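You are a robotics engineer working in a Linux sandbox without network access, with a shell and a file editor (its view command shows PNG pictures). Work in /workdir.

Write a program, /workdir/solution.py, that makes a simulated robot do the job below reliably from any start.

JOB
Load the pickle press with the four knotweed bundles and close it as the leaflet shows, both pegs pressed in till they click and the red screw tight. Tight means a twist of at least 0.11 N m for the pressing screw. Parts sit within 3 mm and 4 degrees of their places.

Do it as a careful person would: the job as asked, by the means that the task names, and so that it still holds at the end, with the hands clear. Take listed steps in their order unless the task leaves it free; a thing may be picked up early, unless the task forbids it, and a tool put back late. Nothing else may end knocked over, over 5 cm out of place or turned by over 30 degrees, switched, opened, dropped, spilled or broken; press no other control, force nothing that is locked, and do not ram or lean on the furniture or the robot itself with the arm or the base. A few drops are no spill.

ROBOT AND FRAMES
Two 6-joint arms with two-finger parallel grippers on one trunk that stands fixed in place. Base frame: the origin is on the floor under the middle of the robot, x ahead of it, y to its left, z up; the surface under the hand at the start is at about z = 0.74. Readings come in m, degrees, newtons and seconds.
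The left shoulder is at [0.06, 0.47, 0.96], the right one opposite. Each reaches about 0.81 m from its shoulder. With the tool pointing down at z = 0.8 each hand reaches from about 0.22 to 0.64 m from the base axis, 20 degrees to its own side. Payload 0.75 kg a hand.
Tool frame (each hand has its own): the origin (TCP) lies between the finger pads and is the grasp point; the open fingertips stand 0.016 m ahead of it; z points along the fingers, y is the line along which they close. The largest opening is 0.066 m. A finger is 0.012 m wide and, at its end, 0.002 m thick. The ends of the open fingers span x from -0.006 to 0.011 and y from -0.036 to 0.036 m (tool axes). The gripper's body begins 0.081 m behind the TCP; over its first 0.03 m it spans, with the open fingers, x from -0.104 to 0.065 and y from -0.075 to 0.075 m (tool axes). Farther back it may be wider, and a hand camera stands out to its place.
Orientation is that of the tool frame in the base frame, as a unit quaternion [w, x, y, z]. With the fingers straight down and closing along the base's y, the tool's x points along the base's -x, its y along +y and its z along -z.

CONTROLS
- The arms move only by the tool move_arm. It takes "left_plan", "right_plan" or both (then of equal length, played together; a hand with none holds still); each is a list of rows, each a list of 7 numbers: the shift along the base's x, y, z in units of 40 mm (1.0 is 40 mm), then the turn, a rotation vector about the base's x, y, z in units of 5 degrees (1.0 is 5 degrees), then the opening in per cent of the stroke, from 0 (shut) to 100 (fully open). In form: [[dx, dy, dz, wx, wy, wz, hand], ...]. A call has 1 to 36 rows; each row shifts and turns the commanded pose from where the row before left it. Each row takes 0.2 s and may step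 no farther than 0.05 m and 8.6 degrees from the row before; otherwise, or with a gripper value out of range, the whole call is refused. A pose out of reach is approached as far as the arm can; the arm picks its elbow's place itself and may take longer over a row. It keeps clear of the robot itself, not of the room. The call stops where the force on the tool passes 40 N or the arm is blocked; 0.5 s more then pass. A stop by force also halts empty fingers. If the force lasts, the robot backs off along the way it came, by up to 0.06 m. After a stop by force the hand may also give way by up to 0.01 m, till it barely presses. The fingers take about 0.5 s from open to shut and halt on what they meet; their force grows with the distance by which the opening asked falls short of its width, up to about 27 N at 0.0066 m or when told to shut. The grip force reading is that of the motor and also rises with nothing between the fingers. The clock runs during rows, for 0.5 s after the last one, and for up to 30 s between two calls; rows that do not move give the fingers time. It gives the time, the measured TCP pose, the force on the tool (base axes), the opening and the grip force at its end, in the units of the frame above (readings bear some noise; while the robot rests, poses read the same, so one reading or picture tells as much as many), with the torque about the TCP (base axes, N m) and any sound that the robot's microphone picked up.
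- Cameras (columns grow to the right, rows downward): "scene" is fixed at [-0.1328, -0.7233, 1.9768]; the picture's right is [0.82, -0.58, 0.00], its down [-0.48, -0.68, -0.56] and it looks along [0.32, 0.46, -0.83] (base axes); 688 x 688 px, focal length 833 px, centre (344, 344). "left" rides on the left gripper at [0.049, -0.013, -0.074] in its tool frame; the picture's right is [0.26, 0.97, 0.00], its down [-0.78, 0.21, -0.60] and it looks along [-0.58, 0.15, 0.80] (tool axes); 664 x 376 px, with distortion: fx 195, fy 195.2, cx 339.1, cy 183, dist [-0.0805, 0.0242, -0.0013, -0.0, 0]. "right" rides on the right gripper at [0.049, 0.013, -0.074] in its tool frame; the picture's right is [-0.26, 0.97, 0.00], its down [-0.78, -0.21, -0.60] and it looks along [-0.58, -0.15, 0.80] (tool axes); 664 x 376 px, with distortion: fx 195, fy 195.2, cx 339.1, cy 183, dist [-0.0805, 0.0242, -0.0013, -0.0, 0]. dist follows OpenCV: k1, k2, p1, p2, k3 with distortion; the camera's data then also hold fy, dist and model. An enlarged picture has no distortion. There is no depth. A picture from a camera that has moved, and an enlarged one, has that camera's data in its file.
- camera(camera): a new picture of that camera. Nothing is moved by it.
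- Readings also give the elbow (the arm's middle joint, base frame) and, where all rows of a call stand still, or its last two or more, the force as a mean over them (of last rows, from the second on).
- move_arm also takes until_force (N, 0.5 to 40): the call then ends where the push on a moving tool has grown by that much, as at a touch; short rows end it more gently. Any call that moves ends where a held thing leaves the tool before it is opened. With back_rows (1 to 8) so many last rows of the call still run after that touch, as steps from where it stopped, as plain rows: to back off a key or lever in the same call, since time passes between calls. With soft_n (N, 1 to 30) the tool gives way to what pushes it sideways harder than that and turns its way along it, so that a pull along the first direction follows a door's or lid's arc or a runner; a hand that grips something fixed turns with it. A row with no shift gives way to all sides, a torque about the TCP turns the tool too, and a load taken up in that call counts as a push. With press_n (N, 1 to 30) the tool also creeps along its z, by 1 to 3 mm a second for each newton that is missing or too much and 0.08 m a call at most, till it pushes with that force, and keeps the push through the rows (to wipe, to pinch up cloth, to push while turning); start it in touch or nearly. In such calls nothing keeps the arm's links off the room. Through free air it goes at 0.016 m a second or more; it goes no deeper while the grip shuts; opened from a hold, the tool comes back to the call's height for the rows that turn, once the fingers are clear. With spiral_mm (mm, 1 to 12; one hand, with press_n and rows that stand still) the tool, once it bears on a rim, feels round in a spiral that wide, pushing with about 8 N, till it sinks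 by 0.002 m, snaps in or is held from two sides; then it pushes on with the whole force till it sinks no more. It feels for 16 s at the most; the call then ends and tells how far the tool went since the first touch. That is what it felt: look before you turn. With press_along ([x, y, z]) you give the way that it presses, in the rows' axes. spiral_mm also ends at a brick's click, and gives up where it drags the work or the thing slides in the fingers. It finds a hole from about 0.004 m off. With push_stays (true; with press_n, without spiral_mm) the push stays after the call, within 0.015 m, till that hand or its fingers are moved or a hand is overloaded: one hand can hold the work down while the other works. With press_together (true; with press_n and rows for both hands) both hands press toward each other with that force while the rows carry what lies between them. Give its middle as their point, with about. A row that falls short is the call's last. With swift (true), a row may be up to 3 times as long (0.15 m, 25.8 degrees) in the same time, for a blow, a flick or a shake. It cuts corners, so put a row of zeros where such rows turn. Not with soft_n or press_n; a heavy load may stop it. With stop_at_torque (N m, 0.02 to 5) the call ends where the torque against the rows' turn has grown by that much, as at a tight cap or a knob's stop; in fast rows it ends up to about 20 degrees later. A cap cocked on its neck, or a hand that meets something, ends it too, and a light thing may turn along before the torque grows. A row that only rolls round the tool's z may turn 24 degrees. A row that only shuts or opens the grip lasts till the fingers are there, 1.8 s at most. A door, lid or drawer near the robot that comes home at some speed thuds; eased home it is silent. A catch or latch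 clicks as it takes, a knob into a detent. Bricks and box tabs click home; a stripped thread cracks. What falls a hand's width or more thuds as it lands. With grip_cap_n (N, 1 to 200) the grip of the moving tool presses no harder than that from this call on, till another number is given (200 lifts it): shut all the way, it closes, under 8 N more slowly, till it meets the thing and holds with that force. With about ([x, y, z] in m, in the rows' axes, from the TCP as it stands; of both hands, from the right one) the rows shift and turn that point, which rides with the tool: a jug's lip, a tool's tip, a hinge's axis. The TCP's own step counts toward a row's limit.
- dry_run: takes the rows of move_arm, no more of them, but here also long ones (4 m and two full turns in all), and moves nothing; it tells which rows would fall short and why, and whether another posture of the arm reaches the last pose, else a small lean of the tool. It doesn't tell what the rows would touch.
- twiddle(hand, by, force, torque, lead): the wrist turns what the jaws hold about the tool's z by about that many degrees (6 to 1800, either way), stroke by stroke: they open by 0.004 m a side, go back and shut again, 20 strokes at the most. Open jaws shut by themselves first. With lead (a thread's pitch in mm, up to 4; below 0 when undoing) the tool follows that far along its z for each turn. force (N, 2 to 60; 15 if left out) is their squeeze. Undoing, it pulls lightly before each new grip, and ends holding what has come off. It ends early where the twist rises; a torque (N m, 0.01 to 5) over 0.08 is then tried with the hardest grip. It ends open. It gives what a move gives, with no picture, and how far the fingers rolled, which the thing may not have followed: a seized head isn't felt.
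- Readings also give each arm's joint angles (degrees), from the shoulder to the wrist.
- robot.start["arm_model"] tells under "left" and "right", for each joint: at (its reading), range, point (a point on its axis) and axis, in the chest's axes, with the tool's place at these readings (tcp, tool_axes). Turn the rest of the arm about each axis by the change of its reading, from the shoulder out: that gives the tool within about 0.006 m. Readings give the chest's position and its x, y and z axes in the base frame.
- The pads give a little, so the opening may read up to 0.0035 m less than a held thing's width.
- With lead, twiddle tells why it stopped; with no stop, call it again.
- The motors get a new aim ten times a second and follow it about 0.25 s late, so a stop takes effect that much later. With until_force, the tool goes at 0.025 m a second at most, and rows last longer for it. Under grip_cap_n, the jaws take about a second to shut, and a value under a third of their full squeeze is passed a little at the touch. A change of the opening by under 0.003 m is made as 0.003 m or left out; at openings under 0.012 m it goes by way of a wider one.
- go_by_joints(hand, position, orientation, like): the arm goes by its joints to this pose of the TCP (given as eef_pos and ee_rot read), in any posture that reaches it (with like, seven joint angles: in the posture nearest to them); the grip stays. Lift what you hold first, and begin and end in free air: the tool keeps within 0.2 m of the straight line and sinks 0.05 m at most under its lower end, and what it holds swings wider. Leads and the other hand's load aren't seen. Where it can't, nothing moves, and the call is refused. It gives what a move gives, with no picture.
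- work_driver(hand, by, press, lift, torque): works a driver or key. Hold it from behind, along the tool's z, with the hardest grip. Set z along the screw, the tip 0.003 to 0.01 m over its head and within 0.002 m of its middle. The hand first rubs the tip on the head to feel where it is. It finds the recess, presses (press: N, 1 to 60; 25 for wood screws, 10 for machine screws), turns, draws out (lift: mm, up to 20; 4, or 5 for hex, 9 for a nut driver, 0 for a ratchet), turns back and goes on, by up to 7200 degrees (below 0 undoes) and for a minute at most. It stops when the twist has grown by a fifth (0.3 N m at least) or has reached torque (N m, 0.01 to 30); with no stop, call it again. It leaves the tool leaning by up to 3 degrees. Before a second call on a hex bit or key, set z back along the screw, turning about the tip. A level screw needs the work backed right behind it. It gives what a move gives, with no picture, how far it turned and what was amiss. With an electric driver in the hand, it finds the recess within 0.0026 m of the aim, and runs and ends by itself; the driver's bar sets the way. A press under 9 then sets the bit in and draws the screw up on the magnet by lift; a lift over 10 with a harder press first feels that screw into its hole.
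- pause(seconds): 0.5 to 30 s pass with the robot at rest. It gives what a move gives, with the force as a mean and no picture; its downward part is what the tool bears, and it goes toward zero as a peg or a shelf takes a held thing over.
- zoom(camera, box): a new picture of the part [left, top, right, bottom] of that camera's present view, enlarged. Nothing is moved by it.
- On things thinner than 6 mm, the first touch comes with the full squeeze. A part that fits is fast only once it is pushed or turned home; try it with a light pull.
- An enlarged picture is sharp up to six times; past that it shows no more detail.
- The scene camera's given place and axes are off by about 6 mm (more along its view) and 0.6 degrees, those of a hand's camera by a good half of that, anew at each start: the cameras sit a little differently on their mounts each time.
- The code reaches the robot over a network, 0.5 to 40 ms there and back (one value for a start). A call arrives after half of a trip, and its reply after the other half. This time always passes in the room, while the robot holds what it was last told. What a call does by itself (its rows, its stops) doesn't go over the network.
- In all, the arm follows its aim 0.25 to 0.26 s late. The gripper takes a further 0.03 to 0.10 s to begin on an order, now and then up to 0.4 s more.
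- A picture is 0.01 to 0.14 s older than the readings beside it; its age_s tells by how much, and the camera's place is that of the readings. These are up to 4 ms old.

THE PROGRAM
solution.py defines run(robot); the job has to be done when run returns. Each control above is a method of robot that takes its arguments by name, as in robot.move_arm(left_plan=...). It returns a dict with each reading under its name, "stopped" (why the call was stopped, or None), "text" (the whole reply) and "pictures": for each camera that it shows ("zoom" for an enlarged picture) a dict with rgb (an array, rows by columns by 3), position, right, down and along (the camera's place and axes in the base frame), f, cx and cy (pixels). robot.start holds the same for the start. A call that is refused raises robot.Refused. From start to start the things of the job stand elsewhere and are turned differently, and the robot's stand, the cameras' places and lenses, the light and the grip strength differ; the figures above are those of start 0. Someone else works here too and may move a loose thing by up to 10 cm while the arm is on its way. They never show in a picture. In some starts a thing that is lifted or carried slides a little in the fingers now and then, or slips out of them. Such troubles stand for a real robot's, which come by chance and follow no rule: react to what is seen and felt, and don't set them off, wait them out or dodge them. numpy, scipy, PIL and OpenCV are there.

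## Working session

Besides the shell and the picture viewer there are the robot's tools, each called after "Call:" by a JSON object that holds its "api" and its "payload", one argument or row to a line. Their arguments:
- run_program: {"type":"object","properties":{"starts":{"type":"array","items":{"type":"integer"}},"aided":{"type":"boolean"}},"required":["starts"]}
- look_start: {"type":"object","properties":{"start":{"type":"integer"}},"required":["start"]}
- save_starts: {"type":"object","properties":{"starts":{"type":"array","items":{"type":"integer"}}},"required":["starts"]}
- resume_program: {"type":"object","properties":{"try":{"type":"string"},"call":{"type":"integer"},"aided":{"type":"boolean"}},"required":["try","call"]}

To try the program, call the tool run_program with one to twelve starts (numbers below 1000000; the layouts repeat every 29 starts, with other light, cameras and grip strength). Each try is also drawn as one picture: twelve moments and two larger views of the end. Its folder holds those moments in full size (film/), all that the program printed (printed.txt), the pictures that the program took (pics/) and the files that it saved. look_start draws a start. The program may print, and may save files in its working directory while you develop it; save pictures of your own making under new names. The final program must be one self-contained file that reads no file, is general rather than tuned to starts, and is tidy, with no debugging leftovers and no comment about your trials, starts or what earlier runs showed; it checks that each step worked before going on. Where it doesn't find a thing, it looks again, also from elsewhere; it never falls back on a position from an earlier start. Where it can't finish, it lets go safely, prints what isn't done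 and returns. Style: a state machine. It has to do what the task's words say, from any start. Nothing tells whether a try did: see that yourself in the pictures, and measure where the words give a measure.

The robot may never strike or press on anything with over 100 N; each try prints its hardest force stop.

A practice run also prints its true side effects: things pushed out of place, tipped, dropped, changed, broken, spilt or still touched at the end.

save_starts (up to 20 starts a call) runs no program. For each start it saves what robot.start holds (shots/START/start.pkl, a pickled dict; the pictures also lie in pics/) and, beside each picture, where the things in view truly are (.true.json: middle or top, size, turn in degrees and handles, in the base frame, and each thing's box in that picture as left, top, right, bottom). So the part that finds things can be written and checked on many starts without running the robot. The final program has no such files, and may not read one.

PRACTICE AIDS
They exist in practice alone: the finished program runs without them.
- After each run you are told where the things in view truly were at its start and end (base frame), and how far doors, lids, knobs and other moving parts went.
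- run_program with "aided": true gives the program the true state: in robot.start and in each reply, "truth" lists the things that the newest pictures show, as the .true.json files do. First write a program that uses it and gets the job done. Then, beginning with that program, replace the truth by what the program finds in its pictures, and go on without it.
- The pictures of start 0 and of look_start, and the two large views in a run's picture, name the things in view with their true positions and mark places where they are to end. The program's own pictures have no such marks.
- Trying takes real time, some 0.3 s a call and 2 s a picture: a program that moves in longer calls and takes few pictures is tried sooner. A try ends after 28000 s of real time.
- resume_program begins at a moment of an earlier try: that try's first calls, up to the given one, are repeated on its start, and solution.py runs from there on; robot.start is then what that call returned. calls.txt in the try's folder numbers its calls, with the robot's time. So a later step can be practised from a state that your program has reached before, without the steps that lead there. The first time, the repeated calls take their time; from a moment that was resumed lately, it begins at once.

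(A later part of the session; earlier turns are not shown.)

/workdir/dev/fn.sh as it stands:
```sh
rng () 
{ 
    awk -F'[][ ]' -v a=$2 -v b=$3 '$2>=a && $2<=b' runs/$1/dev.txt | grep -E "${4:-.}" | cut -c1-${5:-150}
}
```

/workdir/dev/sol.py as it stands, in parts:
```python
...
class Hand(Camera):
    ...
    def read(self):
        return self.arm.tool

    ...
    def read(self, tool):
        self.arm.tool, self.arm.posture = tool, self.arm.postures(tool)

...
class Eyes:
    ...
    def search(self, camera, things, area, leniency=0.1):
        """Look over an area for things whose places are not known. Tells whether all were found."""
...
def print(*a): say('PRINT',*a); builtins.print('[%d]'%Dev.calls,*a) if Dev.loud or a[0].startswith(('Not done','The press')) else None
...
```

```bash
cd /workdir; . dev/fn.sh; grep -n -E "EFFORTS|SITE|PRINT|STATE" runs/079_start126/dev.txt | cut -c1-170 | head -70
```

```text
1:[2 1] STATE SURVEY t 1 cpu 1
238:[161 158] PRINT Trying to find the parts: not found: screw
239:[161 158] STATE SURVEY t 489 cpu 107
245:[168 168] STATE TUB t 515 cpu 114
246:[168 168] EFFORTS 252.1 41.5 [0.3  0.05] 84.0 now [ 0.42 -0.01] 4.0 119
263:[181 185] PRINT Trying to stand the tub within easy reach: the tub is not where it was
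292:[207 208] STATE TUB t 770 cpu 183
293:[207 208] EFFORTS 264.7 41.5 [0.3  0.05] 84.0 now [ 0.46 -0.  ] 8.0 119
307:[220 273] PRINT Trying to stand the tub within easy reach: the tub is not where it was
314:[228 285] STATE TUB t 833 cpu 199
315:[228 285] EFFORTS 44.1 41.2 [0.3  0.05] 84.0 now [0.34 0.01] 5.0 120
316:[228 285] SITE [0.34 0.01] 5.0
317:[228 285] STATE GRID t 844 cpu 203
397:[287 367] STATE BUNDLES t 917 cpu 216
493:[359 452] STATE BUNDLES t 1024 cpu 236
510:[371 472] PRINT Trying to lay the four bundles on the grid: the bundle is not where it was
511:[371 472] STATE BUNDLES t 1058 cpu 247
603:[439 549] PRINT Trying to lay the four bundles on the grid: the bundle does not sit in its place
604:[439 549] STATE BUNDLES t 1134 cpu 265
663:[484 608] STATE BUNDLES t 1184 cpu 281
728:[534 676] STATE BUNDLES t 1228 cpu 292
737:[544 695] PRINT Trying to lay the four bundles on the grid: the bundle is not where it was
781:[607 789] STATE BUNDLES t 1329 cpu 339
853:[661 859] STATE BUNDLES t 1379 cpu 350
873:[672 873] STATE TUB t 1392 cpu 356
874:[672 873] EFFORTS 227.2 28.8 [0.32 0.05] 85.0 now [0.36 0.02] 6.0 121
904:[695 916] PRINT Trying to stand the tub within easy reach: the tub met something on the way down
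905:[695 916] STATE TUB t 1412 cpu 361
906:[695 916] EFFORTS 29.0 29.0 [0.32 0.05] 85.0 now [0.32 0.05] 85.0 120
922:[703 930] PRINT Trying to stand the tub within easy reach: the tub met something on the way down
923:[703 930] STATE TUB t 1423 cpu 364
924:[703 930] EFFORTS 30.2 29.1 [0.32 0.02] 85.0 now [0.37 0.07] -5.0 117
940:[711 946] PRINT Trying to stand the tub within easy reach: the tub met something on the way down
941:[711 946] STATE TUB t 1434 cpu 367
942:[711 946] EFFORTS 30.2 29.1 [0.32 0.02] 85.0 now [0.35 0.05] 103.0 114
945:[713 949] PRINT Trying to stand the tub within easy reach: the tub slipped out of the fingers
968:[735 962] STATE TUB t 1501 cpu 413
969:[735 962] EFFORTS 29.0 29.0 [0.33 0.05] 99.0 now [0.33 0.05] 99.0 114
970:[735 962] SITE [0.33 0.05] 99.0
971:[735 962] STATE PLATE t 1502 cpu 414
986:[750 1028] PRINT Trying to put the plate on the bundles: the plate slipped out of the fingers
1002:[762 1034] STATE PLATE t 1524 cpu 421
1024:[783 1074] PRINT Trying to put the plate on the bundles: the plate slipped out of the fingers
1041:[796 1084] STATE PLATE t 1554 cpu 428
1130:[864 1175] STATE LID t 1606 cpu 442
1180:[902 1253] STATE PEGS t 1647 cpu 449
1304:[1007 1402] STATE PEGS t 1722 cpu 461
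1399:[1086 1520] STATE PEGS t 1779 cpu 470
1400:[1086 1520] STATE SCREW t 1779 cpu 470
1468:[1142 1595] STATE TIGHTEN t 1817 cpu 475
1522:[1220 1754] STATE CLEAR t 1895 cpu 479
1524:[1221 1758] PRINT The press is loaded and closed, both pegs have clicked and the screw is tight.
```

```bash
cd /workdir; . dev/fn.sh; rng 079_start137 400 640 'PRINT|STOP|REVIEW|TOOK|SITE|UNSEEN|inhand|STATE|EFFORTS|FOUND' 170
```

```text
[409 599] inhand left True [-0.4 -0.3 -1.7 -0.7 -1.9  0.9]
[409 599] TOOK bundle left yaw lean roll 90 0 0 cost 3.2
[417 616] inhand left True [-0.7 -0.2  0.7  0.  -1.   0.3]
[420 616] inhand right True [-1.  -0.1  1.1 -0.7 -0.4 -0.3]
[425 623] inhand left True [-1.5 -0.2  1.6 -0.7 -0.8 -0.2]
[427 623] inhand right True [-1.8 -0.1  1.7 -1.4 -0.6 -0.4]
[431 629] inhand left True [-2.2 -0.   2.  -1.5 -0.9 -0.2]
[433 629] inhand right True [-2.2 -0.   1.9 -1.9 -0.7 -0.3]
[441 634] REVIEW True bundle [-22.9   0.4  21.6] yaw -0.0 tilt 0.0 TRUE [-23.    0.2  22. ] yaw 0 tilt 0
[441 634] STATE BUNDLES t 914 cpu 173
[446 646] REVIEW True bundle [-23.1  -0.1  21.7] yaw 0.0 tilt 0.2 TRUE [-23.    0.2  22. ] yaw 0 tilt 0
[448 646] REVIEW True bundle [22.2  0.1 21.7] yaw -0.3 tilt 0.1 TRUE [22.  -0.2 22. ] yaw 0 tilt 0
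[450 646] REVIEW False bundle [-61.9   1.7  21.7] yaw -0.2 tilt 0.1 TRUE [-62.1   1.8  22. ] yaw -1 tilt 0
[452 646] REVIEW True bundle [58.6 -0.9 21.7] yaw -2.0 tilt 0.1 TRUE [59.1 -0.9 22. ] yaw -2 tilt 0
[452 646] STATE BUNDLES t 937 cpu 179
[457 653] REVIEW True bundle [-61.3   1.4  21.7] yaw -1.3 tilt 0.4 TRUE [-62.1   1.8  22. ] yaw -1 tilt 0
[457 653] STATE BUNDLES t 950 cpu 183
[461 660] REVIEW True bundle [-23.   -0.1  21.7] yaw 0.2 tilt 0.1 TRUE [-23.    0.2  22. ] yaw 0 tilt 0
[463 660] REVIEW True bundle [22.1  0.3 21.7] yaw -0.2 tilt 0.1 TRUE [22.  -0.2 22. ] yaw 0 tilt 0
[465 660] REVIEW False bundle [-61.7   2.1  21.7] yaw -0.8 tilt 0.1 TRUE [-62.1   1.8  22. ] yaw -1 tilt 0
[467 660] REVIEW True bundle [58.5 -1.  21.7] yaw -2.1 tilt 0.1 TRUE [59.1 -0.9 22. ] yaw -2 tilt 0
[467 660] STATE BUNDLES t 969 cpu 189
[472 667] REVIEW True bundle [-61.4   1.6  21.7] yaw -1.7 tilt 0.3 TRUE [-62.1   1.8  22. ] yaw -1 tilt 0
[472 667] STATE BUNDLES t 982 cpu 192
[476 674] REVIEW True bundle [-23.    0.2  21.7] yaw 0.2 tilt 0.1 TRUE [-23.    0.2  22. ] yaw 0 tilt 0
[478 674] REVIEW True bundle [22.2  0.3 21.7] yaw -0.2 tilt 0.1 TRUE [22.  -0.2 22. ] yaw 0 tilt 0
[480 674] REVIEW False bundle [-61.8   2.2  21.7] yaw -0.8 tilt 0.1 TRUE [-62.1   1.8  22. ] yaw -1 tilt 0
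[482 674] REVIEW True bundle [58.5 -0.9 21.7] yaw -2.1 tilt 0.1 TRUE [59.1 -0.9 22. ] yaw -2 tilt 0
[482 674] STATE BUNDLES t 1009 cpu 199
[487 681] REVIEW True bundle [-61.4   1.7  21.7] yaw -1.7 tilt 0.3 TRUE [-62.1   1.8  22. ] yaw -1 tilt 0
[487 681] STATE BUNDLES t 1022 cpu 202
[491 688] REVIEW True bundle [-23.3  -0.2  21.7] yaw 0.2 tilt 0.2 TRUE [-23.    0.2  22. ] yaw 0 tilt 0
[493 688] REVIEW True bundle [22.1  0.2 21.7] yaw -0.3 tilt 0.1 TRUE [22.  -0.2 22. ] yaw 0 tilt 0
[495 688] REVIEW False bundle [-62.    1.9  21.7] yaw -0.5 tilt 0.1 TRUE [-62.1   1.8  22. ] yaw -1 tilt 0
[497 688] REVIEW True bundle [58.4 -1.  21.7] yaw -2.2 tilt 0.1 TRUE [59.1 -0.9 22. ] yaw -2 tilt 0
[497 688] STATE BUNDLES t 1040 cpu 208
[502 695] REVIEW False bundle [-61.8   1.9  21.7] yaw -0.5 tilt 0.0 TRUE [-62.1   1.8  22. ] yaw -1 tilt 0
[517 722] inhand left True [-1.3  0.1 -0.5 -0.  -0.9  0.3]
[517 722] TOOK bundle left yaw lean roll 90 0 0 cost 2.1
[519 728] inhand left True [-0.2  0.   0.1  0.  -0.5  0.1]
[522 732] inhand left True [-0.3  0.1  0.2 -0.  -0.8  0.1]
[530 745] STATE BUNDLES t 1091 cpu 220
[535 750] REVIEW True bundle [-61.7   1.7  21.7] yaw 0.4 tilt 0.2 TRUE [-61.1   1.9  22. ] yaw -1 tilt 0
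[535 750] STATE BUNDLES t 1102 cpu 223
[550 771] inhand left True [-0.8  0.2 -0.5 -0.2 -1.2  0.2]
[550 771] TOOK bundle left yaw lean roll 90 0 0 cost 2.5
[558 788]   UNSEEN left bundle
[558 788] inhand left False [-0.  0. -0.  0.  0.  0.]
[560 788]   UNSEEN right bundle
[560 788] inhand right False [-0.  0. -0.  0.  0.  0.]
[561 788] PRINT Trying to lay the four bundles on the grid: the bundle is not to be made out in the fingers
[562 793] STATE BUNDLES t 1128 cpu 228
[563 793]   UNSEEN left bundle
[563 793] inhand left False [-0.  0. -0.  0.  0.  0.]
[565 796]   UNSEEN right tub
[573 796] FOUND right tub [0.35 0.14 0.74] err [-7.5  7.6  2.4] yaw 1.4
[573 796] PRINT Trying to lay the four bundles on the grid: the tub is not where it was
[575 806] STATE TUB t 1147 cpu 233
[575 806] EFFORTS 28.0 20.2 [0.36 0.04] 90.0 now [0.35 0.14] 92.0 157
[575 806] SITE [0.35 0.14] 92.0
[575 806] STATE BUNDLES t 1150 cpu 235
[576 806]   UNSEEN left bundle
[576 806] inhand left False [-0.  0. -0.  0.  0.  0.]
[578 813]   UNSEEN right tub
[584 813] FOUND right tub [0.35 0.22 0.74] err [3.8 2.3 1. ] yaw -0.6
[584 813] PRINT Trying to lay the four bundles on the grid: the tub is not where it was
[586 823] STATE TUB t 1168 cpu 240
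[586 823] EFFORTS 39.4 20.3 [0.36 0.04] 90.0 now [0.35 0.22] 82.0 157
[586 823] SITE [0.35 0.22] 82.0
[586 823] STATE BUNDLES t 1171 cpu 241
[588 830] inhand left True [-1.4 -1.  18.2  1.7 16.1  1.2]
[590 832] inhand left True [-4.1 -1.2 17.1  1.7 12.2  2. ]
[613 867] inhand left True [ 0.   0.4 -0.6 -0.1 -1.  -0. ]
[613 867] TOOK bundle left yaw lean roll 90 0 0 cost 2.3
[621 882] inhand left True [ 0.8 -0.   1.4 -0.   1.7  0.1]
[624 882] inhand right True [ 0.8 -0.   1.4  0.4  3.9 -0. ]
[629 888] inhand left True [ 0.8 -0.   1.1  0.3  3.9  0.1]
[631 888] inhand right True [ 0.7 -0.   1.2  0.4  4.6  0.1]
[634 891] inhand left True [0.4 0.1 0.7 0.3 4.3 0.3]
[636 891] inhand right True [0.4 0.1 0.5 0.3 4.7 0.3]
```

```bash
cd /workdir; . dev/fn.sh; rng 079_start137 545 592 . 190; ls runs/079_start137/v | grep -E "^05(5|6|7|8)"
```

```text
[545 766] line left [462.4 164.5 772.8] lag [-0.4  0.2 -0.4] F [1.2, 0.2, 2.9] w 41.0
[546 768] line left [462.2 164.5 764.4] lag [-0.2  0.2 -0. ] F [-0.3, 0.0, 2.4] w 41.0
[547 768]  measure left bundle span 4/5 match 0.91 mk 0.97 shown 1.00 surp 0.4 [ 0.1 -1.4 -1.5 -0.4 -0.3  0.2] err [ 0.9 -1.2 -1.9] yaw -1.4
[548 769] grip left 0.0 -> 27.6 33.4
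[549 771] line left [461.8 164.8 784.2] lag [ 0.5 -0.2  4.2] F [1.9, -1.4, -3.4] w 27.6
[550 771]  measure left bundle span 4/8 match 0.89 mk 0.76 shown 0.82 surp 1.3 [ 0.8 -3.9 -3.1 -1.4 -0.3 -0.3] err [ 1.2 -3.7 -4. ] yaw -1.9
[550 771] inhand left True [-0.8  0.2 -0.5 -0.2 -1.2  0.2]
[550 771] TOOK bundle left yaw lean roll 90 0 0 cost 2.5
[550 771] direct 0.9
[551 776] travel right [ 0.39 -0.11  0.93] q [ 30.  60.  91.  57.  54. -98.] bias [-5.9  6.2 -7.8 -2.1 -1.6  2.4]
[552 776]  measure right tub span 25/5 match 0.97 mk 0.98 shown 1.00 surp 1.0 [1.4 4.9 1.9 0.3 0.2 0.7] err [5.1 6.8 2. ] yaw -0.4
[552 776] WATCHER right
[553 782] travel left [0.38 0.03 0.93] q [-54.  34.  37.  -2.  89. -52.] bias [ 1.6  2.2  0.1  1.4 -1.7 -0.6]
[554 782]  measure left tub span 20/5 match 0.98 mk 1.00 shown 0.80 surp 0.8 [-2.2  1.7  0.   0.1  0.5 -0.9] err [2.9 7.2 0.6] yaw -1.5
[555 784] travel left [0.34 0.03 0.86] q [-57.  38.  56.  -3.  73. -54.] bias [ 2.8  1.   0.2  1.3 -2.1  0.3]
[557 788] settle left lag [ 0.7 -0.4  1. ] trim [-0.   0.2 -0.   0.  -0.1  0. ]
[558 788]  measure left bundle span 6/6 match 0.19 mk 0.14 shown 0.79 surp 0.7 [ 2.4  0.3 -3.3 -0.1 -0.3 -0. ] err [28.1  3.4 37.7] yaw 3.4
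[558 788]   UNSEEN left bundle
[558 788] inhand left False [-0.  0. -0.  0.  0.  0.]
[559 788]  measure right tub span 4/1 match 0.93 mk 1.00 shown 0.79 surp 0.3 [ 0.2 -0.2  0.1  0.  -0.   0.1] err [5.1 5.4 0.7] yaw -0.5
[560 788]  measure right bundle span 20/8 match 0.46 mk 0.11 shown 0.83 surp 1.7 [  3.3 -21.1  10.6   0.2  -0.1  -0.7] err [ 29.1 -18.2  51.6] yaw 2.7
[560 788]   UNSEEN right bundle
[560 788] inhand right False [-0.  0. -0.  0.  0.  0.]
[561 788]  measure left tub span 8/2 match 0.91 mk 1.00 shown 0.53 surp 1.0 [-0.4 -0.7  0.4 -0.   0.   0.6] err [4.6 4.8 1. ] yaw 0.0
[561 788] PRINT Trying to lay the four bundles on the grid: the bundle is not to be made out in the fingers
[562 793] travel left [0.34 0.21 0.86] q [-43.  63.  98.  -3.  57. -37.] bias [ 2.9  1.7 -0.1  1.2 -2.1 -0.1]
[562 793] STATE BUNDLES t 1128 cpu 228
[563 793]  measure left bundle span 7/6 match 0.19 mk 0.04 shown 0.75 surp 1.2 [ 0.6 -0.1  0.7 -0.6 -3.5 -0.7] err [16.3  4.5 36.4] yaw 3.8
[563 793]   UNSEEN left bundle
[563 793] inhand left False [-0.  0. -0.  0.  0.  0.]
[563 793] direct 0.9
[564 796] travel right [ 0.44 -0.1   0.99] q [ 30.  47.  51.  36.  85. -88.] bias [-6.2  5.6 -8.5 -2.4 -1.5  2.3]
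[565 796]  measure right tub span 29/8 match 0.35 mk 0.14 shown 1.00 surp 2.8 [-13.9   9.2   3.3   0.9   0.2   4.4] err [ -3.2 -70.5   3.9] yaw 0.9
[565 796]   UNSEEN right tub
[570 796] cands [0.47 0.32 0.28] t 1141
[571 796]  measure right tub span 25/4 match 0.84 mk 0.72 shown 1.00 surp 0.5 [ 0.2  2.3  1.9  1.3 -0.4  0. ] err [-7.3  8.5  3.9] yaw 1.4
[571 796] examine tub -0.04 [0.35 0.14 0.74]
[572 796]  measure right tub span 25/4 match 0.50 mk 0.47 shown 0.76 surp 0.5 [ 1.4  2.9  2.   1.1 -0.   0.1] err [-9.7 51.6  4. ] yaw 1.4
[572 796] examine tub -0.47 [0.35 0.18 0.74]
[573 796]  measure right tub span 25/4 match 0.87 mk 0.84 shown 1.00 surp 0.6 [  3.7 -15.4   1.8   1.3  -0.4   0. ] err [-7.4  8.6  3.8] yaw 1.4
[573 796] examine tub -0.01 [0.35 0.15 0.74]
[573 796] FOUND right tub [0.35 0.14 0.74] err [-7.5  7.6  2.4] yaw 1.4
[573 796] PRINT Trying to lay the four bundles on the grid: the tub is not where it was
[574 802] travel left [0.33 0.3  0.89] q [-32.  75. 110.  -3.  57. -25.] bias [ 2.9  1.6 -0.1  1.2 -2.1 -0.1]
[575 806] travel right [ 0.08 -0.23  0.99] q [ 82. 102. 113.   0.  78.   2.] bias [-6.2  5.7 -8.9 -2.6 -1.5  2.3]
[575 806] STATE TUB t 1147 cpu 233
[575 806] EFFORTS 28.0 20.2 [0.36 0.04] 90.0 now [0.35 0.14] 92.0 157
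[575 806] SITE [0.35 0.14] 92.0
[575 806] STATE BUNDLES t 1150 cpu 235
[576 806]  measure left bundle span 7/6 match 0.21 mk 0.21 shown 0.79 surp 0.7 [ 1.5  0.2 -2.7 -0.2 -0.6 -0.2] err [17.3  3.2 31.9] yaw 4.3
[576 806]   UNSEEN left bundle
[576 806] inhand left False [-0.  0. -0.  0.  0.  0.]
[576 806] direct 0.4
[577 813] travel right [ 0.34 -0.02  0.93] q [ 48.  62.  93.  57.  30. -76.] bias [-6.2  5.7 -8.9 -2.6 -1.5  2.3]
[578 813]  measure right tub span 44/9 match 0.21 mk 0.10 shown 1.00 surp 2.8 [-9.6 10.4  3.  -0.1  1.9 -5.1] err [ -5.2 -72.9   5.4] yaw 4.3
[578 813]   UNSEEN right tub
[583 813] cands [0.43 0.42] t 1163
[584 813]  measure right tub span 25/4 match 0.81 mk 0.78 shown 1.00 surp 0.4 [ 3.1  9.1 -4.6 -0.2 -0.3 -0.3] err [ 4.   1.4 -2.6] yaw -0.6
[584 813] examine tub -0.07 [0.35 0.21 0.74]
[584 813] FOUND right tub [0.35 0.22 0.74] err [3.8 2.3 1. ] yaw -0.6
[584 813] PRINT Trying to lay the four bundles on the grid: the tub is not where it was
[585 819] travel left [0.33 0.39 0.9 ] q [-16.  84. 116.  -3.  60. -10.] bias [ 2.9  1.6 -0.1  1.2 -2.1 -0.1]
[586 823] travel right [ 0.08 -0.23  0.99] q [ 83. 102. 113.   0.  78.   3.] bias [-6.2  5.7 -6.6 -2.3 -1.4  2.3]
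[586 823] STATE TUB t 1168 cpu 240
[586 823] EFFORTS 39.4 20.3 [0.36 0.04] 90.0 now [0.35 0.22] 82.0 157
[586 823] SITE [0.35 0.22] 82.0
[586 823] STATE BUNDLES t 1171 cpu 241
[586 823] direct 1.3
[587 830] travel left [0.43 0.1  0.8 ] q [-44.  33.  58.  -3.  66. -13.] bias [ 2.9  1.6 -0.1  1.2 -2.1 -0.1]
[588 830]  measure left bundle span 7/6 match 0.18 mk 0.34 shown 0.78 surp 0.8 [ 0.9 -0.2 -2.3 -1.1 -1.4 -0.7] err [ 5.2  5.4 15.8] yaw 2.3
[588 830]   refit bundle match 0.88 surp 3.8 [  0.6  -1.7 -18.8   5.7  16.7  -2.5] err [ 4.9  3.9 -0.7] yaw 1.1
[588 830] inhand left True [-1.4 -1.  18.2  1.7 16.1  1.2]
[589 832] settle left lag [ 0.9 -1.   2. ] trim [0. 0. 0. 0. 0. 0.]
[590 832]  measure left bundle span 4/7 match 0.57 mk 0.44 shown 0.73 surp 1.6 [ 0.9 -0.2  0.6 -0.2 -0.9 -0. ] err [ 7.1  5.3 -3.8] yaw 1.0
[590 832]   refit bundle match 0.81 surp 0.9 [ 0.8 -1.   2.6 -2.3 -3.7 -1.4] err [ 7.1  4.5 -1.7] yaw -0.4
[590 832] inhand left True [-4.1 -1.2 17.1  1.7 12.2  2. ]
[591 834] line left [425.6 108.9 780.1] lag [ 1.2 -0.9  2.5] F [-4.0, 3.5, 0.2] w 27.4
[592 836] line left [426.5 107.8 777.1] lag [0.3 0.2 1.5] F [-4.0, 2.4, 0.2] w 27.4
0550_left_bundle.jpg
0552_right_tub.jpg
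0554_left_tub.jpg
0558_left_bundle_BAD.jpg
0559_right_tub.jpg
0560_right_bundle_BAD.jpg
0561_left_tub.jpg
0563_left_bundle_BAD.jpg
0565_right_tub_BAD.jpg
0571_right_tub.jpg
0572_right_tub.jpg
0573_right_tub.jpg
0576_left_bundle_BAD.jpg
0578_right_tub_BAD.jpg
0584_right_tub.jpg
0588_left_bundle.jpg
```

```bash
cd /workdir; . dev/fn.sh; rng 079_start126 672 714 . 190; rng 079_start126 168 230 'PRINT|FOUND|measure|EFFORTS' 190 | head -40
```

```text
[672 873]  measure left bundle span 5/5 match 0.90 mk 0.95 shown 0.96 surp 0.5 [ 0.4 -0.5 -2.8 -0.7  0.6 -0. ] err [-11.2   6.7  -2.9] yaw 0.8
[672 873] REVIEW True bundle [-60.2  -0.7  21.7] yaw 0.0 tilt 0.1 TRUE [-60.4  -1.7  22. ] yaw 0 tilt 0
[672 873] ALL G(-1.0 0.1 4 y1 t0) B(-23.1 0.0 22 y1 t0) B(60.2 -0.2 22 y1 t0) B(22.1 0.1 22 y1 t0) B(-60.4 -1.7 22 y0 t0)
[672 873] STATE TUB t 1392 cpu 356
[672 873] EFFORTS 227.2 28.8 [0.32 0.05] 85.0 now [0.36 0.02] 6.0 121
[672 873] direct 0.8
[673 878] grip left 26.0 -> 26.1 0.2
[674 884] travel left [0.4  0.07 0.87] q [-50.  36.  50.   5.  77. 126.] bias [-18.3   5.1   3.3  -4.1   3.9   4.3]
[675 884]  measure left tub span 18/3 match 0.94 mk 1.00 shown 0.80 surp 1.4 [-4.6  1.1  1.6  0.7  0.9 -0.8] err [-16.7   8.5   1.1] yaw 0.3
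[676 886] travel left [0.36 0.07 0.85] q [-55.  38.  60.   5.  72. 122.] bias [-16.2   5.7   1.6  -4.8   3.1   4.9]
[678 890] settle left lag [-0.1 -0.4  0.8] trim [ 0.2  0.2 -0.  -0.1 -0.2  0.4]
[679 890]  measure left tub span 5/1 match 0.89 mk 0.00 shown 0.55 surp 1.3 [ 0.1  0.5 -0.3 -0.2 -0.1 -0.5] err [-12.1   7.8  -0.7] yaw 0.4
[681 895] settle left lag [ 0.2 -0.2  0.2] trim [ 0.1 -0.  -0.4 -0.2  0.3  0.4]
[682 896] line left [355.5  69.5 808.7] lag [ 0.4 -0.9  1.1] F [-0.6, 0.6, 0.7] w 26.1
[683 898] line left [355.9  68.9 801. ] lag [-0.1 -0.2  0.8] F [-0.6, 2.4, 1.5] w 26.1
[684 898]  measure left tub span 4/1 match 0.69 mk 0.00 shown 0.43 surp 1.2 [-0.  -0.  -0.2 -0.1 -0.  -0.5] err [-12.2   7.4  -0.6] yaw 0.2
[685 900] grip left 0.0 -> 3.6 32.9
[686 902] line left [353.7  72.3 814. ] lag [ 1.9 -3.4 11.7] F [1.4, -3.7, -7.9] w 3.6
[687 902]  measure left tub span 4/5 match 0.82 mk 0.00 shown 0.21 surp 2.8 [-1.5  0.4 -2.3 -2.3 -0.6  0.3] err [-15.4   8.5  -2.1] yaw 0.2
[687 902] inhand left True [-0.7 -0.5  1.  -2.2  0.5 -0.2]
[687 902] TOOK tub left yaw lean roll -180 0 0 cost 0.8
[687 902] direct 0.3
[688 906] travel left [0.27 0.05 0.84] q [-63.  42.  70.   3.  66.  37.] bias [-16.5   4.8   2.3  -4.4   3.    5.2]
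[689 906]  measure left tub span 4/2 match 0.33 mk 0.00 shown 0.22 surp 1.9 [ 0.4 -0.4 -0.5  0.1  0.8 -0.4] err [-9.1  5.8 14.8] yaw 0.2
[689 906]   UNSEEN left tub
[689 906] inhand left False [ 0.  0. -0.  0.  0.  0.]
[691 911] settle left lag [-0.5  0.2  1.8] trim [ 0.1 -0.  -0.4  0.1 -0.1  0.4]
[692 911]  measure left tub span 4/2 match 0.32 mk 0.00 shown 0.22 surp 1.5 [ 0.4 -0.3 -0.6  0.1  0.7  0.1] err [-10.2   4.9  12.6] yaw -0.5
[692 911]   UNSEEN left tub
[692 911] inhand left False [ 0.  0. -0.  0.  0.  0.]
[693 913] line left [271.3  51.3 815.1] lag [ 1.7  2.  -2.1] F [-1.1, 2.0, 13.1] w 3.6
[694 914] line left [271.4  51.1 815.1] lag [ 1.6  2.2 -6.1] F [-2.7, 5.0, 17.6] w 3.6
[694 914] lowered 10.1
[695 916] line left [271.7  55.6 826.8] lag [ 1.3 -2.3 10.2] F [0.7, -0.5, -1.6] w 3.6
[695 916] PRINT Trying to stand the tub within easy reach: the tub met something on the way down
[695 916] STATE TUB t 1412 cpu 361
[695 916] EFFORTS 29.0 29.0 [0.32 0.05] 85.0 now [0.32 0.05] 85.0 120
[696 916]  measure left tub span 4/2 match 0.34 mk 0.00 shown 0.22 surp 1.4 [ 0.4 -0.3 -0.5  0.1  0.8 -0. ] err [-8.9  7.  14.7] yaw -0.5
[696 916]   UNSEEN left tub
[696 916] inhand left False [ 0.  0. -0.  0.  0.  0.]
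[696 916] direct 0.9
[697 922] travel left [0.38 0.12 0.84] q [-49.  42.  69.   8.  67. 138.] bias [-16.5   4.8   2.3  -4.4   3.    5.2]
[698 922]  measure left tub span 4/2 match 0.38 mk 0.00 shown 0.21 surp 1.6 [-0.1 -0.3  0.4  0.8 -0.4 -0.1] err [-13.2   6.   19.9] yaw 0.2
[698 922]   UNSEEN left tub
[698 922] inhand left False [ 0.  0. -0.  0.  0.  0.]
[700 927] settle left lag [-0.7 -2.4  1.3] trim [-0.5  0.2 -0.4 -0.3 -0.1 -0.1]
[701 927]  measure left tub span 4/2 match 0.45 mk 0.00 shown 0.21 surp 1.8 [ 0.  -0.4  1.2  0.6 -0.6 -0.2] err [-13.1   9.   15.8] yaw 0.1
[701 927]   UNSEEN left tub
[701 927] inhand left False [ 0.  0. -0.  0.  0.  0.]
[702 929] line left [380.3 127.1 818.2] lag [-1.1 -2.3 -5.2] F [-3.6, 7.5, 12.5] w 3.6
[702 929] lowered 13.2
[703 930] line left [374.8 123.  829.3] lag [4.4 1.8 7.7] F [2.6, -2.9, -8.5] w 3.6
[703 930] PRINT Trying to stand the tub within easy reach: the tub met something on the way down
[703 930] STATE TUB t 1423 cpu 364
[703 930] EFFORTS 30.2 29.1 [0.32 0.02] 85.0 now [0.37 0.07] -5.0 117
[704 930]  measure left tub span 4/2 match 0.36 mk 0.00 shown 0.21 surp 1.5 [-0.  -0.2  0.7  0.8 -0.3 -0. ] err [-14.4   6.4  18.7] yaw -0.2
[704 930]   UNSEEN left tub
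[704 930] inhand left False [ 0.  0. -0.  0.  0.  0.]
[704 930] direct 0.6
[705 938] travel left [0.3  0.04 0.84] q [-61.  38.  62.   3.  69.  20.] bias [-16.5   4.8   2.3  -4.4   3.    5.2]
[706 938]  measure left tub span 4/2 match 0.36 mk 0.00 shown 0.24 surp 1.2 [ 0.6 -0.2 -1.1 -0.6  0.3 -0. ] err [-6.2  6.5 19.8] yaw -0.4
[706 938]   UNSEEN left tub
[706 938] inhand left False [ 0.  0. -0.  0.  0.  0.]
[708 942] settle left lag [-1.1 -2.   1.4] trim [ 0.3  0.2 -0.3  0.3 -0.2  0.2]
[709 942]  measure left tub span 4/2 match 0.30 mk 0.00 shown 0.22 surp 1.1 [ 0.4 -0.1 -0.8 -0.3  0.3 -0.4] err [-10.9   5.3  14.7] yaw -0.0
[709 942]   UNSEEN left tub
[709 942] inhand left False [ 0.  0. -0.  0.  0.  0.]
[710 944] line left [300.8  36.1 818.5] lag [-0.4 -0.2 -5.5] F [-3.9, 6.7, 11.2] w 3.6
[710 944] lowered 13.5
[711 946] line left [303.1  38.1 829.2] lag [-2.7 -2.2  7.8] F [1.3, -2.3, -6.8] w 3.6
[711 946] PRINT Trying to stand the tub within easy reach: the tub met something on the way down
[711 946] STATE TUB t 1434 cpu 367
[711 946] EFFORTS 30.2 29.1 [0.32 0.02] 85.0 now [0.35 0.05] 103.0 114
[711 946] direct 1.0
[712 948] STOP stopped in row 4 (left hand): the held thing left the tool; the commanded pose is now the measured one
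[713 949] PRINT Trying to stand the tub within easy reach: the tub slipped out of the fingers
[714 953] travel left [0.07 0.24 1.  ] q [-82. 101. 113.   0.  78.  -2.] bias [-16.5   4.8   2.3  -4.4   3.    5.2]
[168 168]  measure scene screw span 13/20 match 0.83 mk 0.00 shown 1.00 surp 2.2 [  8.1 -12.3 -11.8  11.7  -2.4   7. ] err [-42.9  -5.1  -9.9] yaw -0.6
[168 168] FOUND scene screw [ 0.38 -0.45  0.75] err [-47.5   4.2  -0. ] yaw -1.0
[168 168] EFFORTS 252.1 41.5 [0.3  0.05] 84.0 now [ 0.42 -0.01] 4.0 119
[171 185]  measure left tub span 32/9 match 0.47 mk 0.00 shown 0.77 surp 1.8 [  4.7 -12.7   0.2  -0.3  -1.9   1.3] err [-31.4 -10.6   0.2] yaw 0.2
[177 185]  measure left tub span 25/4 match 0.93 mk 0.00 shown 0.54 surp 1.5 [ 2.2  0.6  2.4 -0.2 -2.8  2.4] err [30.5 -5.   2.4] yaw 0.5
[178 185]  measure left tub span 25/4 match 0.88 mk 0.00 shown 0.52 surp 1.6 [-27.5  -1.7   3.2   0.1  -2.8   2.3] err [37.5 -3.8  3.2] yaw 0.5
[179 185]  measure left tub span 25/4 match 0.79 mk 0.00 shown 0.51 surp 1.5 [-27.8  -0.3   3.6  -0.3  -2.5   2.1] err [58.4 -2.4  3.6] yaw 0.3
[180 185]  measure left tub span 25/4 match 0.96 mk 0.00 shown 0.55 surp 1.5 [-13.4  -2.6   2.6  -0.   -2.8  -0.9] err [30.3 -4.7  2.6] yaw 0.4
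[181 185]  measure left tub span 25/4 match 0.93 mk 0.00 shown 0.57 surp 1.7 [22.  -1.1  1.  -1.3 -2.8  2.2] err [29.1 -6.7  1. ] yaw 0.4
[181 185] PRINT Trying to stand the tub within easy reach: the tub is not where it was
[188 196]  measure scene tub span 25/4 match 1.00 mk 1.00 shown 0.62 surp 0.3 [0.1 0.4 0.5 0.1 0.  0.7] err [-36.4   2.6   0.5] yaw -1.1
[189 196]  measure scene tub span 25/4 match 0.64 mk 0.17 shown 0.67 surp 0.3 [-17.4  -2.9  -0.6   0.    0.    0.7] err [-19.8   2.8  -0.6] yaw -1.1
[190 196]  measure scene tub span 25/4 match 1.00 mk 1.00 shown 0.62 surp 0.5 [21.3  0.4  0.6  0.1  0.   0.7] err [-36.4   2.6   0.6] yaw -1.1
[191 196]  measure scene tub span 25/4 match 0.49 mk 0.00 shown 0.83 surp 0.2 [-10.1  -0.9  -0.4   0.   -0.1   0.8] err [ 8.8  4.8 -0.4] yaw -1.0
[192 196]  measure scene tub span 25/4 match 0.65 mk 0.21 shown 0.57 surp 0.4 [23.6  2.1 -0.4  0.   0.  -2.4] err [-51.8   0.8  -0.4] yaw -1.1
[199 208]  measure right tub span 10/12 match 0.94 mk 1.00 shown 0.99 surp 1.0 [  4.6   7.7 -12.1   1.6   0.7  -2. ] err [-3.1  2.7 -4.1] yaw 2.6
[200 208]  measure right tub span 10/12 match 0.94 mk 1.00 shown 1.00 surp 1.0 [  4.9  11.2 -12.    1.7   0.6   1.2] err [-3.1  2.6 -4. ] yaw 2.6
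[201 208]  measure right tub span 10/12 match 0.44 mk 0.00 shown 0.87 surp 0.3 [-8.   0.1  3.4  0.8  0.9  2.1] err [ 37.2 -50.8  27.4] yaw 86.2
[202 208]  measure right tub span 10/12 match 0.52 mk 0.38 shown 0.92 surp 1.2 [-16.1   3.4  -8.6  -1.3  11.6   5.8] err [ 4.3 -8.7 15.4] yaw -0.7
[203 208]  measure right tub span 10/12 match 0.36 mk 0.00 shown 0.83 surp 0.2 [ 0.6  1.2 -1.  -1.3 -1.3 -2. ] err [ 49.4 -24.8  39. ] yaw -59.6
[204 208]  measure right tub span 10/12 match 0.39 mk 0.30 shown 0.83 surp 0.5 [-1.7 -9.7  4.  -4.3 -0.2 -1.8] err [ 11.6 -28.9  44. ] yaw -7.0
[205 208]  measure right tub span 10/12 match 0.34 mk 0.00 shown 0.88 surp 0.1 [-2.1 -0.3 -0.9 -0.1 -1.2 -0.7] err [-10.1 -54.7  55.1] yaw 86.6
[206 208]  measure right tub span 10/12 match 0.34 mk 0.00 shown 0.89 surp 0.1 [-2.2 -0.4 -1.2  0.  -1.3 -0.4] err [ -9.9 -54.8  54.8] yaw 86.9
[207 208]  measure right tub span 41/24 match 0.95 mk 1.00 shown 0.99 surp 0.0 [ 0.2 -0.1 -0.   0.   0.  -0. ] err [-2.9  2.6 -4.1] yaw 2.6
[207 208] EFFORTS 264.7 41.5 [0.3  0.05] 84.0 now [ 0.46 -0.  ] 8.0 119
[210 269]  measure right tub span 26/5 match 0.91 mk 0.97 shown 0.81 surp 1.0 [ 1.3 -6.7  2.4 -0.3 -0.4 -0.4] err [-1.6 -4.  -1.7] yaw 2.2
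[213 273]  measure right tub span 9/2 match 0.19 mk 0.00 shown 0.50 surp 1.7 [-1.1  3.5  2.  -0.2 -0.3  0.3] err [81.5 -8.9 -2.1] yaw 1.3
[219 273]  measure right tub span 25/4 match 0.78 mk 1.00 shown 0.59 surp 0.7 [-0.8  2.8 -3.2  1.2  0.3  1.5] err [-0.9 -2.5 -3.2] yaw 1.9
[220 273]  measure right tub span 25/4 match 0.43 mk 0.27 shown 0.56 surp 0.7 [ 1.9  0.   1.3 -0.9 -1.7  0.3] err [  25.4 -109.3    3.6] yaw 0.7
[220 273] PRINT Trying to stand the tub within easy reach: the tub is not where it was
[228 285]  measure scene tub span 25/4 match 1.00 mk 1.00 shown 0.37 surp 0.2 [ 1.7  2.4  0.2  0.1 -0.  -1.7] err [-35.8   4.8   0.2] yaw -1.3
[228 285] FOUND scene tub [0.34 0.01 0.74] err [-35.7   4.6   0. ] yaw -1.3
[228 285] EFFORTS 44.1 41.2 [0.3  0.05] 84.0 now [0.34 0.01] 5.0 120
```

```bash
cd /workdir; cat > dev/t42.py <<'E'
import glob,re,collections
c=collections.Counter()
for f in sorted(glob.glob('runs/07[0-9]_*/dev.txt'))+sorted(glob.glob('runs/06[0-9]_*/dev.txt')):
    L=open(f).read().split('\n'); holder=None; name=None
    for i,l in enumerate(L):
        m=re.search(r'grip (\w+) 0.0 ->',l)
        if m: holder=m.group(1)
        m=re.search(r'measure (\w+) ([a-z ]+) span',l)
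        if m: name=m.group(2)
        m=re.search(r'inhand (\w+) (True|False)',l)
        if m: c[name,m.group(1)==holder,m.group(2)]+=1
for k in sorted(c): print(k,c[k])
E
python3 dev/t42.py; cat src/d_arm.py
```

```text
('bundle', False, 'False') 6
('bundle', False, 'True') 759
('bundle', True, 'False') 4
('bundle', True, 'True') 998
('grid', False, 'True') 256
('grid', True, 'False') 6
('grid', True, 'True') 360
('lid', False, 'True') 137
('lid', True, 'True') 181
('peg', False, 'True') 245
('peg', True, 'False') 14
('peg', True, 'True') 459
('plate', False, 'True') 246
('plate', True, 'False') 5
('plate', True, 'True') 337
('screw', False, 'True') 120
('screw', True, 'True') 230
('tub', True, 'False') 19
('tub', True, 'True') 104


# ---------------------------------------------------------------- arms

class Setback(Exception):
    """A step did not go as planned."""


class Slide(Setback):
    """A held thing has moved in the fingers, so that its way has to be planned anew."""


class Arm:
    """One arm. Postures are (waist, upper arm's rise, elbow bend, forearm roll, wrist pitch, wrist roll) in degrees.

    All poses here are in terms of the arm's readings. Its joints are soft and stick, so each is aimed past its
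    goal by what it sags and by the band of its friction, on the side towards which it moves.
    """

    UPPER_ARM, FOREARM, HAND = 0.3059, 0.300, 0.1997
    OPEN = 0.066
    LOWEST = np.array([-170, 14, 22, -165, 14, -170])
    HIGHEST = np.array([170, 170, 158, 165, 120, 170])
    BANDS = np.array([0.15, 0.65, 0.35, 0.15, 0.2, 0.2])
    LEAST_TRAVEL = np.array([0.35, 0.5, 0.5, 0.5, 0.5, 0.5])
    STIFFNESS = np.radians([103, 270, 225, 43, 115, 10])  # N m for each degree that a joint trails its aim
    WEIGHTS = np.array([6.5, 2.5, 2.5])  # N, as if borne at the elbow, the wrist and the TCP

    def __init__(self, robot, side):
        self.robot, self.side = robot, side
        self.shoulder = np.add(robot.start["chest position"], robot.start["arm_model"][side]["point"][1])
        self.trim, self.heard, self.partner = np.zeros(6), "", None
        self.note(robot.start)
        self.opening, self.trouble = self.width, None
        self.resync()

    def postures(self, poses):
        """Postures for tool poses; not a number where a pose is out of reach."""
        across, along = poses[..., :3, 0], poses[..., :3, 2]
        wrist = poses[..., :3, 3] - self.HAND * along - self.shoulder
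        reach, upper, fore = norm(wrist), self.UPPER_ARM, self.FOREARM
        with np.errstate(invalid="ignore"):
            rise = np.arcsin(wrist[..., 2] / reach)
            up = rise + np.arccos((reach ** 2 + upper ** 2 - fore ** 2) / (2 * reach * upper))
            down = rise - np.arccos((reach ** 2 + fore ** 2 - upper ** 2) / (2 * reach * fore))
        waist = np.arctan2(wrist[..., 1], wrist[..., 0])
        ahead, left, above = self._forearm_axes(waist, down)
        roll = np.arctan2((along * left).sum(-1), -(along * above).sum(-1))
        pitch = np.arccos(np.clip((along * ahead).sum(-1), -1, 1))
        hinge = np.cos(roll)[..., None] * left + np.sin(roll)[..., None] * above
        twist = np.arctan2((across * hinge).sum(-1), -(across * np.cross(along, hinge)).sum(-1))
        return np.degrees(np.stack([waist, up, up - down, roll, pitch, twist], -1))

    @staticmethod
    def _forearm_axes(waist, rise):
        ahead = np.stack([np.cos(rise) * np.cos(waist), np.cos(rise) * np.sin(waist), np.sin(rise)], -1)
        left = np.stack([-np.sin(waist), np.cos(waist), 0 * waist], -1)
        return ahead, left, np.cross(ahead, left)

    def joints(self, postures):
        """Places of the elbow and the wrist."""
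        waist, up, bend = np.moveaxis(np.radians(postures)[..., :3], -1, 0)
        elbow = self.shoulder + self.UPPER_ARM * self._forearm_axes(waist, up)[0]
        return elbow, elbow + self.FOREARM * self._forearm_axes(waist, up - bend)[0]

    def poses(self, postures):
        waist, up, bend, roll, pitch, twist = np.moveaxis(np.radians(postures), -1, 0)
        ahead, left, above = self._forearm_axes(waist, up - bend)
        roll, pitch, twist = roll[..., None], pitch[..., None], twist[..., None]
        hinge = np.cos(roll) * left + np.sin(roll) * above
        along = np.cos(pitch) * ahead + np.sin(pitch) * np.cross(hinge, ahead)
        across = np.sin(twist) * hinge - np.cos(twist) * np.cross(along, hinge)
        out = np.zeros(np.shape(waist) + (4, 4))
        out[..., :3, :] = np.stack([across, np.cross(along, across), along,
                                    self.joints(postures)[1] + self.HAND * along], -1)
        out[..., 3, 3] = 1
        return out

    def slack(self, postures):
        """Degrees left to the nearest joint limit; negative where a posture is not to be had."""
        return np.nan_to_num(np.minimum(postures - self.LOWEST, self.HIGHEST - postures).min(-1), nan=-99)

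    def note(self, reply):
        w, x, y, z = reply[self.side + "_ee_rot"]
        self.tool = pose(Rotation.from_quat([x, y, z, w]).as_matrix(), reply[self.side + "_eef_pos"])
        self.posture = self.postures(self.tool)
        self.width = reply[self.side + "_width"]
        self.heard += str(reply.get("heard") or "")
        self.reply = reply

    def _aim_for(self, posture):
        nearby = posture + 0.1 * np.eye(7, 6)
        energy = self.WEIGHTS @ np.array([*self.joints(nearby), self.poses(nearby)[:, :3, 3]])[..., 2]
        sag = (energy[:6] - energy[6]) / np.radians(0.1) / self.STIFFNESS
        return posture + sag + self.trim + self.sides * self.BANDS

    def resync(self):
        """Ask for the pose in which the arm stands, since the robot may have another one in mind."""
        self.commanded, self.aim, self.goal, self.sides = self.tool, self.posture, self.posture, np.zeros(6)
        aim = self._aim_for(self.goal)
        asked = self.poses(aim)
        with suppress(self.robot.Refused):
            self.note(self.robot.go_by_joints(
                hand=self.side, position=asked[:3, 3].tolist(), like=self.reply[self.side + "_joint angles"],
                orientation=np.roll(Rotation.from_matrix(asked[:3, :3]).as_quat(), 1).tolist()))
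            self.commanded, self.aim = asked, aim

    def _row(self, target):
        """The row from the commanded pose to target, in the steps to which the robot rounds."""
        step = twist_to(self.commanded, target)
        metres, degrees = np.round(step[:3], 4), np.round(np.degrees(step[3:]), 1)
        self.commanded = nudged(self.commanded, np.r_[metres, np.radians(degrees)])
        return [*(metres / 0.04).tolist(), *(degrees / 5).tolist(),
                float(np.clip(100 * self.opening / self.OPEN, 0, 100))]

    def _play(self, rows, **guards):
        for first in range(0, len(rows), 36):
            try:
                self.note(self.robot.move_arm(**{self.side + "_plan": rows[first:first + 36]}, **guards))
            except self.robot.Refused as refusal:
                self.resync()
                raise Setback(f"a move of the {self.side} arm was refused: {refusal}") from refusal
            self.trouble = self.reply["stopped"] or ("out of reach" if "out of reach" in self.reply["text"] else None)
            if self.trouble and f"{self.partner.side} hand" in self.trouble:
                self.partner.note(self.reply)
                self.partner.resync()
            if self.trouble or "press_n" in guards:
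                self.resync()
            if self.trouble:
                return False
        return True

    def follow(self, path, pace=0.03, **guards):
        """Go through postures, at most pace metres a row. Tells whether it got through unstopped."""
        aims = [self.aim]
        for posture in path:
            self.sides = np.where(abs(posture - self.goal) > 0.03, np.sign(posture - self.goal), self.sides)
            self.goal = np.array(posture)
            aim = self._aim_for(self.goal)
            between = self.poses(np.linspace(aims[-1], aim, 9))
            distance, angle = 8 * np.max([gap(a, b) for a, b in zip(between, between[1:])], axis=0)
            count = int(max(distance / pace, angle / 6, abs(aim - aims[-1]).max() / 8)) + 1
            aims += list(np.linspace(aims[-1], aim, count + 1)[1:])
        self.aim = aims[-1]
        return self._play([self._row(target) for target in self.poses(np.array(aims[1:]))], **guards)

    def straight(self, start, target, step=0.015):
        """Postures along a straight line, slowing down towards its end."""
        distance, angle = gap(start, target)
        count = int(max(distance / step, angle / 4)) + 1
        shares = np.r_[np.arange(1, count), count - np.array([0.5, 0.2, 0.05, 0, 0])] / count
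        path = self.postures(np.array([blend(start, target, share) for share in shares]))
        if self.slack(path).min() < -5:
            raise Setback(f"the {self.side} arm cannot follow the way")
        return list(path)

    def line(self, target, **guards):
        return self.follow(self.straight(self.poses(self.goal), target), **guards)

    def stroke(self, start, target, **guards):
        """Go to start and from there straight to target, with every joint freed from where it stuck."""
        way = self.postures(start) - self.postures(target)
        wind_up = np.where(way < -0.05, -1, 1) * np.maximum(self.LEAST_TRAVEL - abs(way), 0)
        lead_in = self.straight(self.poses(self.goal), start)[:-5] + [self.postures(start) + wind_up] * 2
        return self.follow(lead_in + self.straight(start, target), **guards)

    def settle(self, start, target, within=0.7 * MM, tries=5):
        """Repeat a stroke through free air, trimming its aim till the readings agree with the target."""
        for attempt in range(tries):
            if not self.stroke(start, target):
                return False
            if norm(self.lag()) > 9 * MM:
                self.trouble = "something is in its way"
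                self.resync()
                return False
            if norm(self.lag() * [1, 1, 0.5]) < within and gap(self.tool, target)[1] < 1:
                break
            self.trim = np.clip(self.trim + (self.goal - self.posture) * (0.6 if attempt else 0.8), -1.2, 1.2)
        return True

    def push(self, at, forces):
        """Bear on what the tool touches at a pose with some forces (N) in turn."""
        posture = self.postures(at)
        levers = (self.poses(posture + 0.1 * np.eye(6))[:, :3, 3] - at[:3, 3]) / np.radians(0.1)
        return self.follow(np.repeat(posture + forces @ levers.T / self.STIFFNESS, 2, 0))

    def feel(self, way, force, radius):
        """Press along a way, feeling round in a spiral (radius in mm) for a place to sink in."""
        self._play([self._row(self.commanded)] * 2, press_n=force, spiral_mm=radius, press_along=way.tolist())

    def twist(self, axis, degrees, advance, torque):
        """Turn about and advance (m) along an axis, given as a pose, in one go. Tells whether the torque was met."""
        start = inverse(axis) @ self.commanded
        shares = np.linspace(0, 1, int(np.ceil(degrees / 5)) + 1)[1:]
        self._play([self._row(axis @ moved(spin(UP, share * degrees), share * advance * UP) @ start)
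                    for share in shares], stop_at_torque=torque)
        self.resync()
        if self.trouble and "torque" not in self.trouble:
            raise Setback(f"the {self.side} arm was held back: {self.trouble}")
        return bool(self.trouble)

    def snug(self, axis, advance, torque):
        """Turn on in small steps, resting after each. Tells whether the arm came to rest against the torque."""
        start = inverse(axis) @ self.commanded
        for degrees in np.arange(3, 29, 1.5):
            step = self._row(axis @ moved(spin(UP, degrees), advance * UP) @ start)
            if not self._play([step, self._row(self.commanded), self._row(self.commanded)]):
                raise Setback(f"the {self.side} arm was held back: {self.trouble}")
            if -axis[:3, 2] @ self.reply[self.side + "_moment"] > torque:
                return True
        return False

    def lag(self):
        """How far the tool is held back from the pose last asked for."""
        return self.poses(self.goal)[:3, 3] - self.tool[:3, 3]

    def grip(self, opening):
        self.opening = min(opening, self.OPEN)
        self._play([self._row(self.commanded)] * 2)
        return self.width
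```

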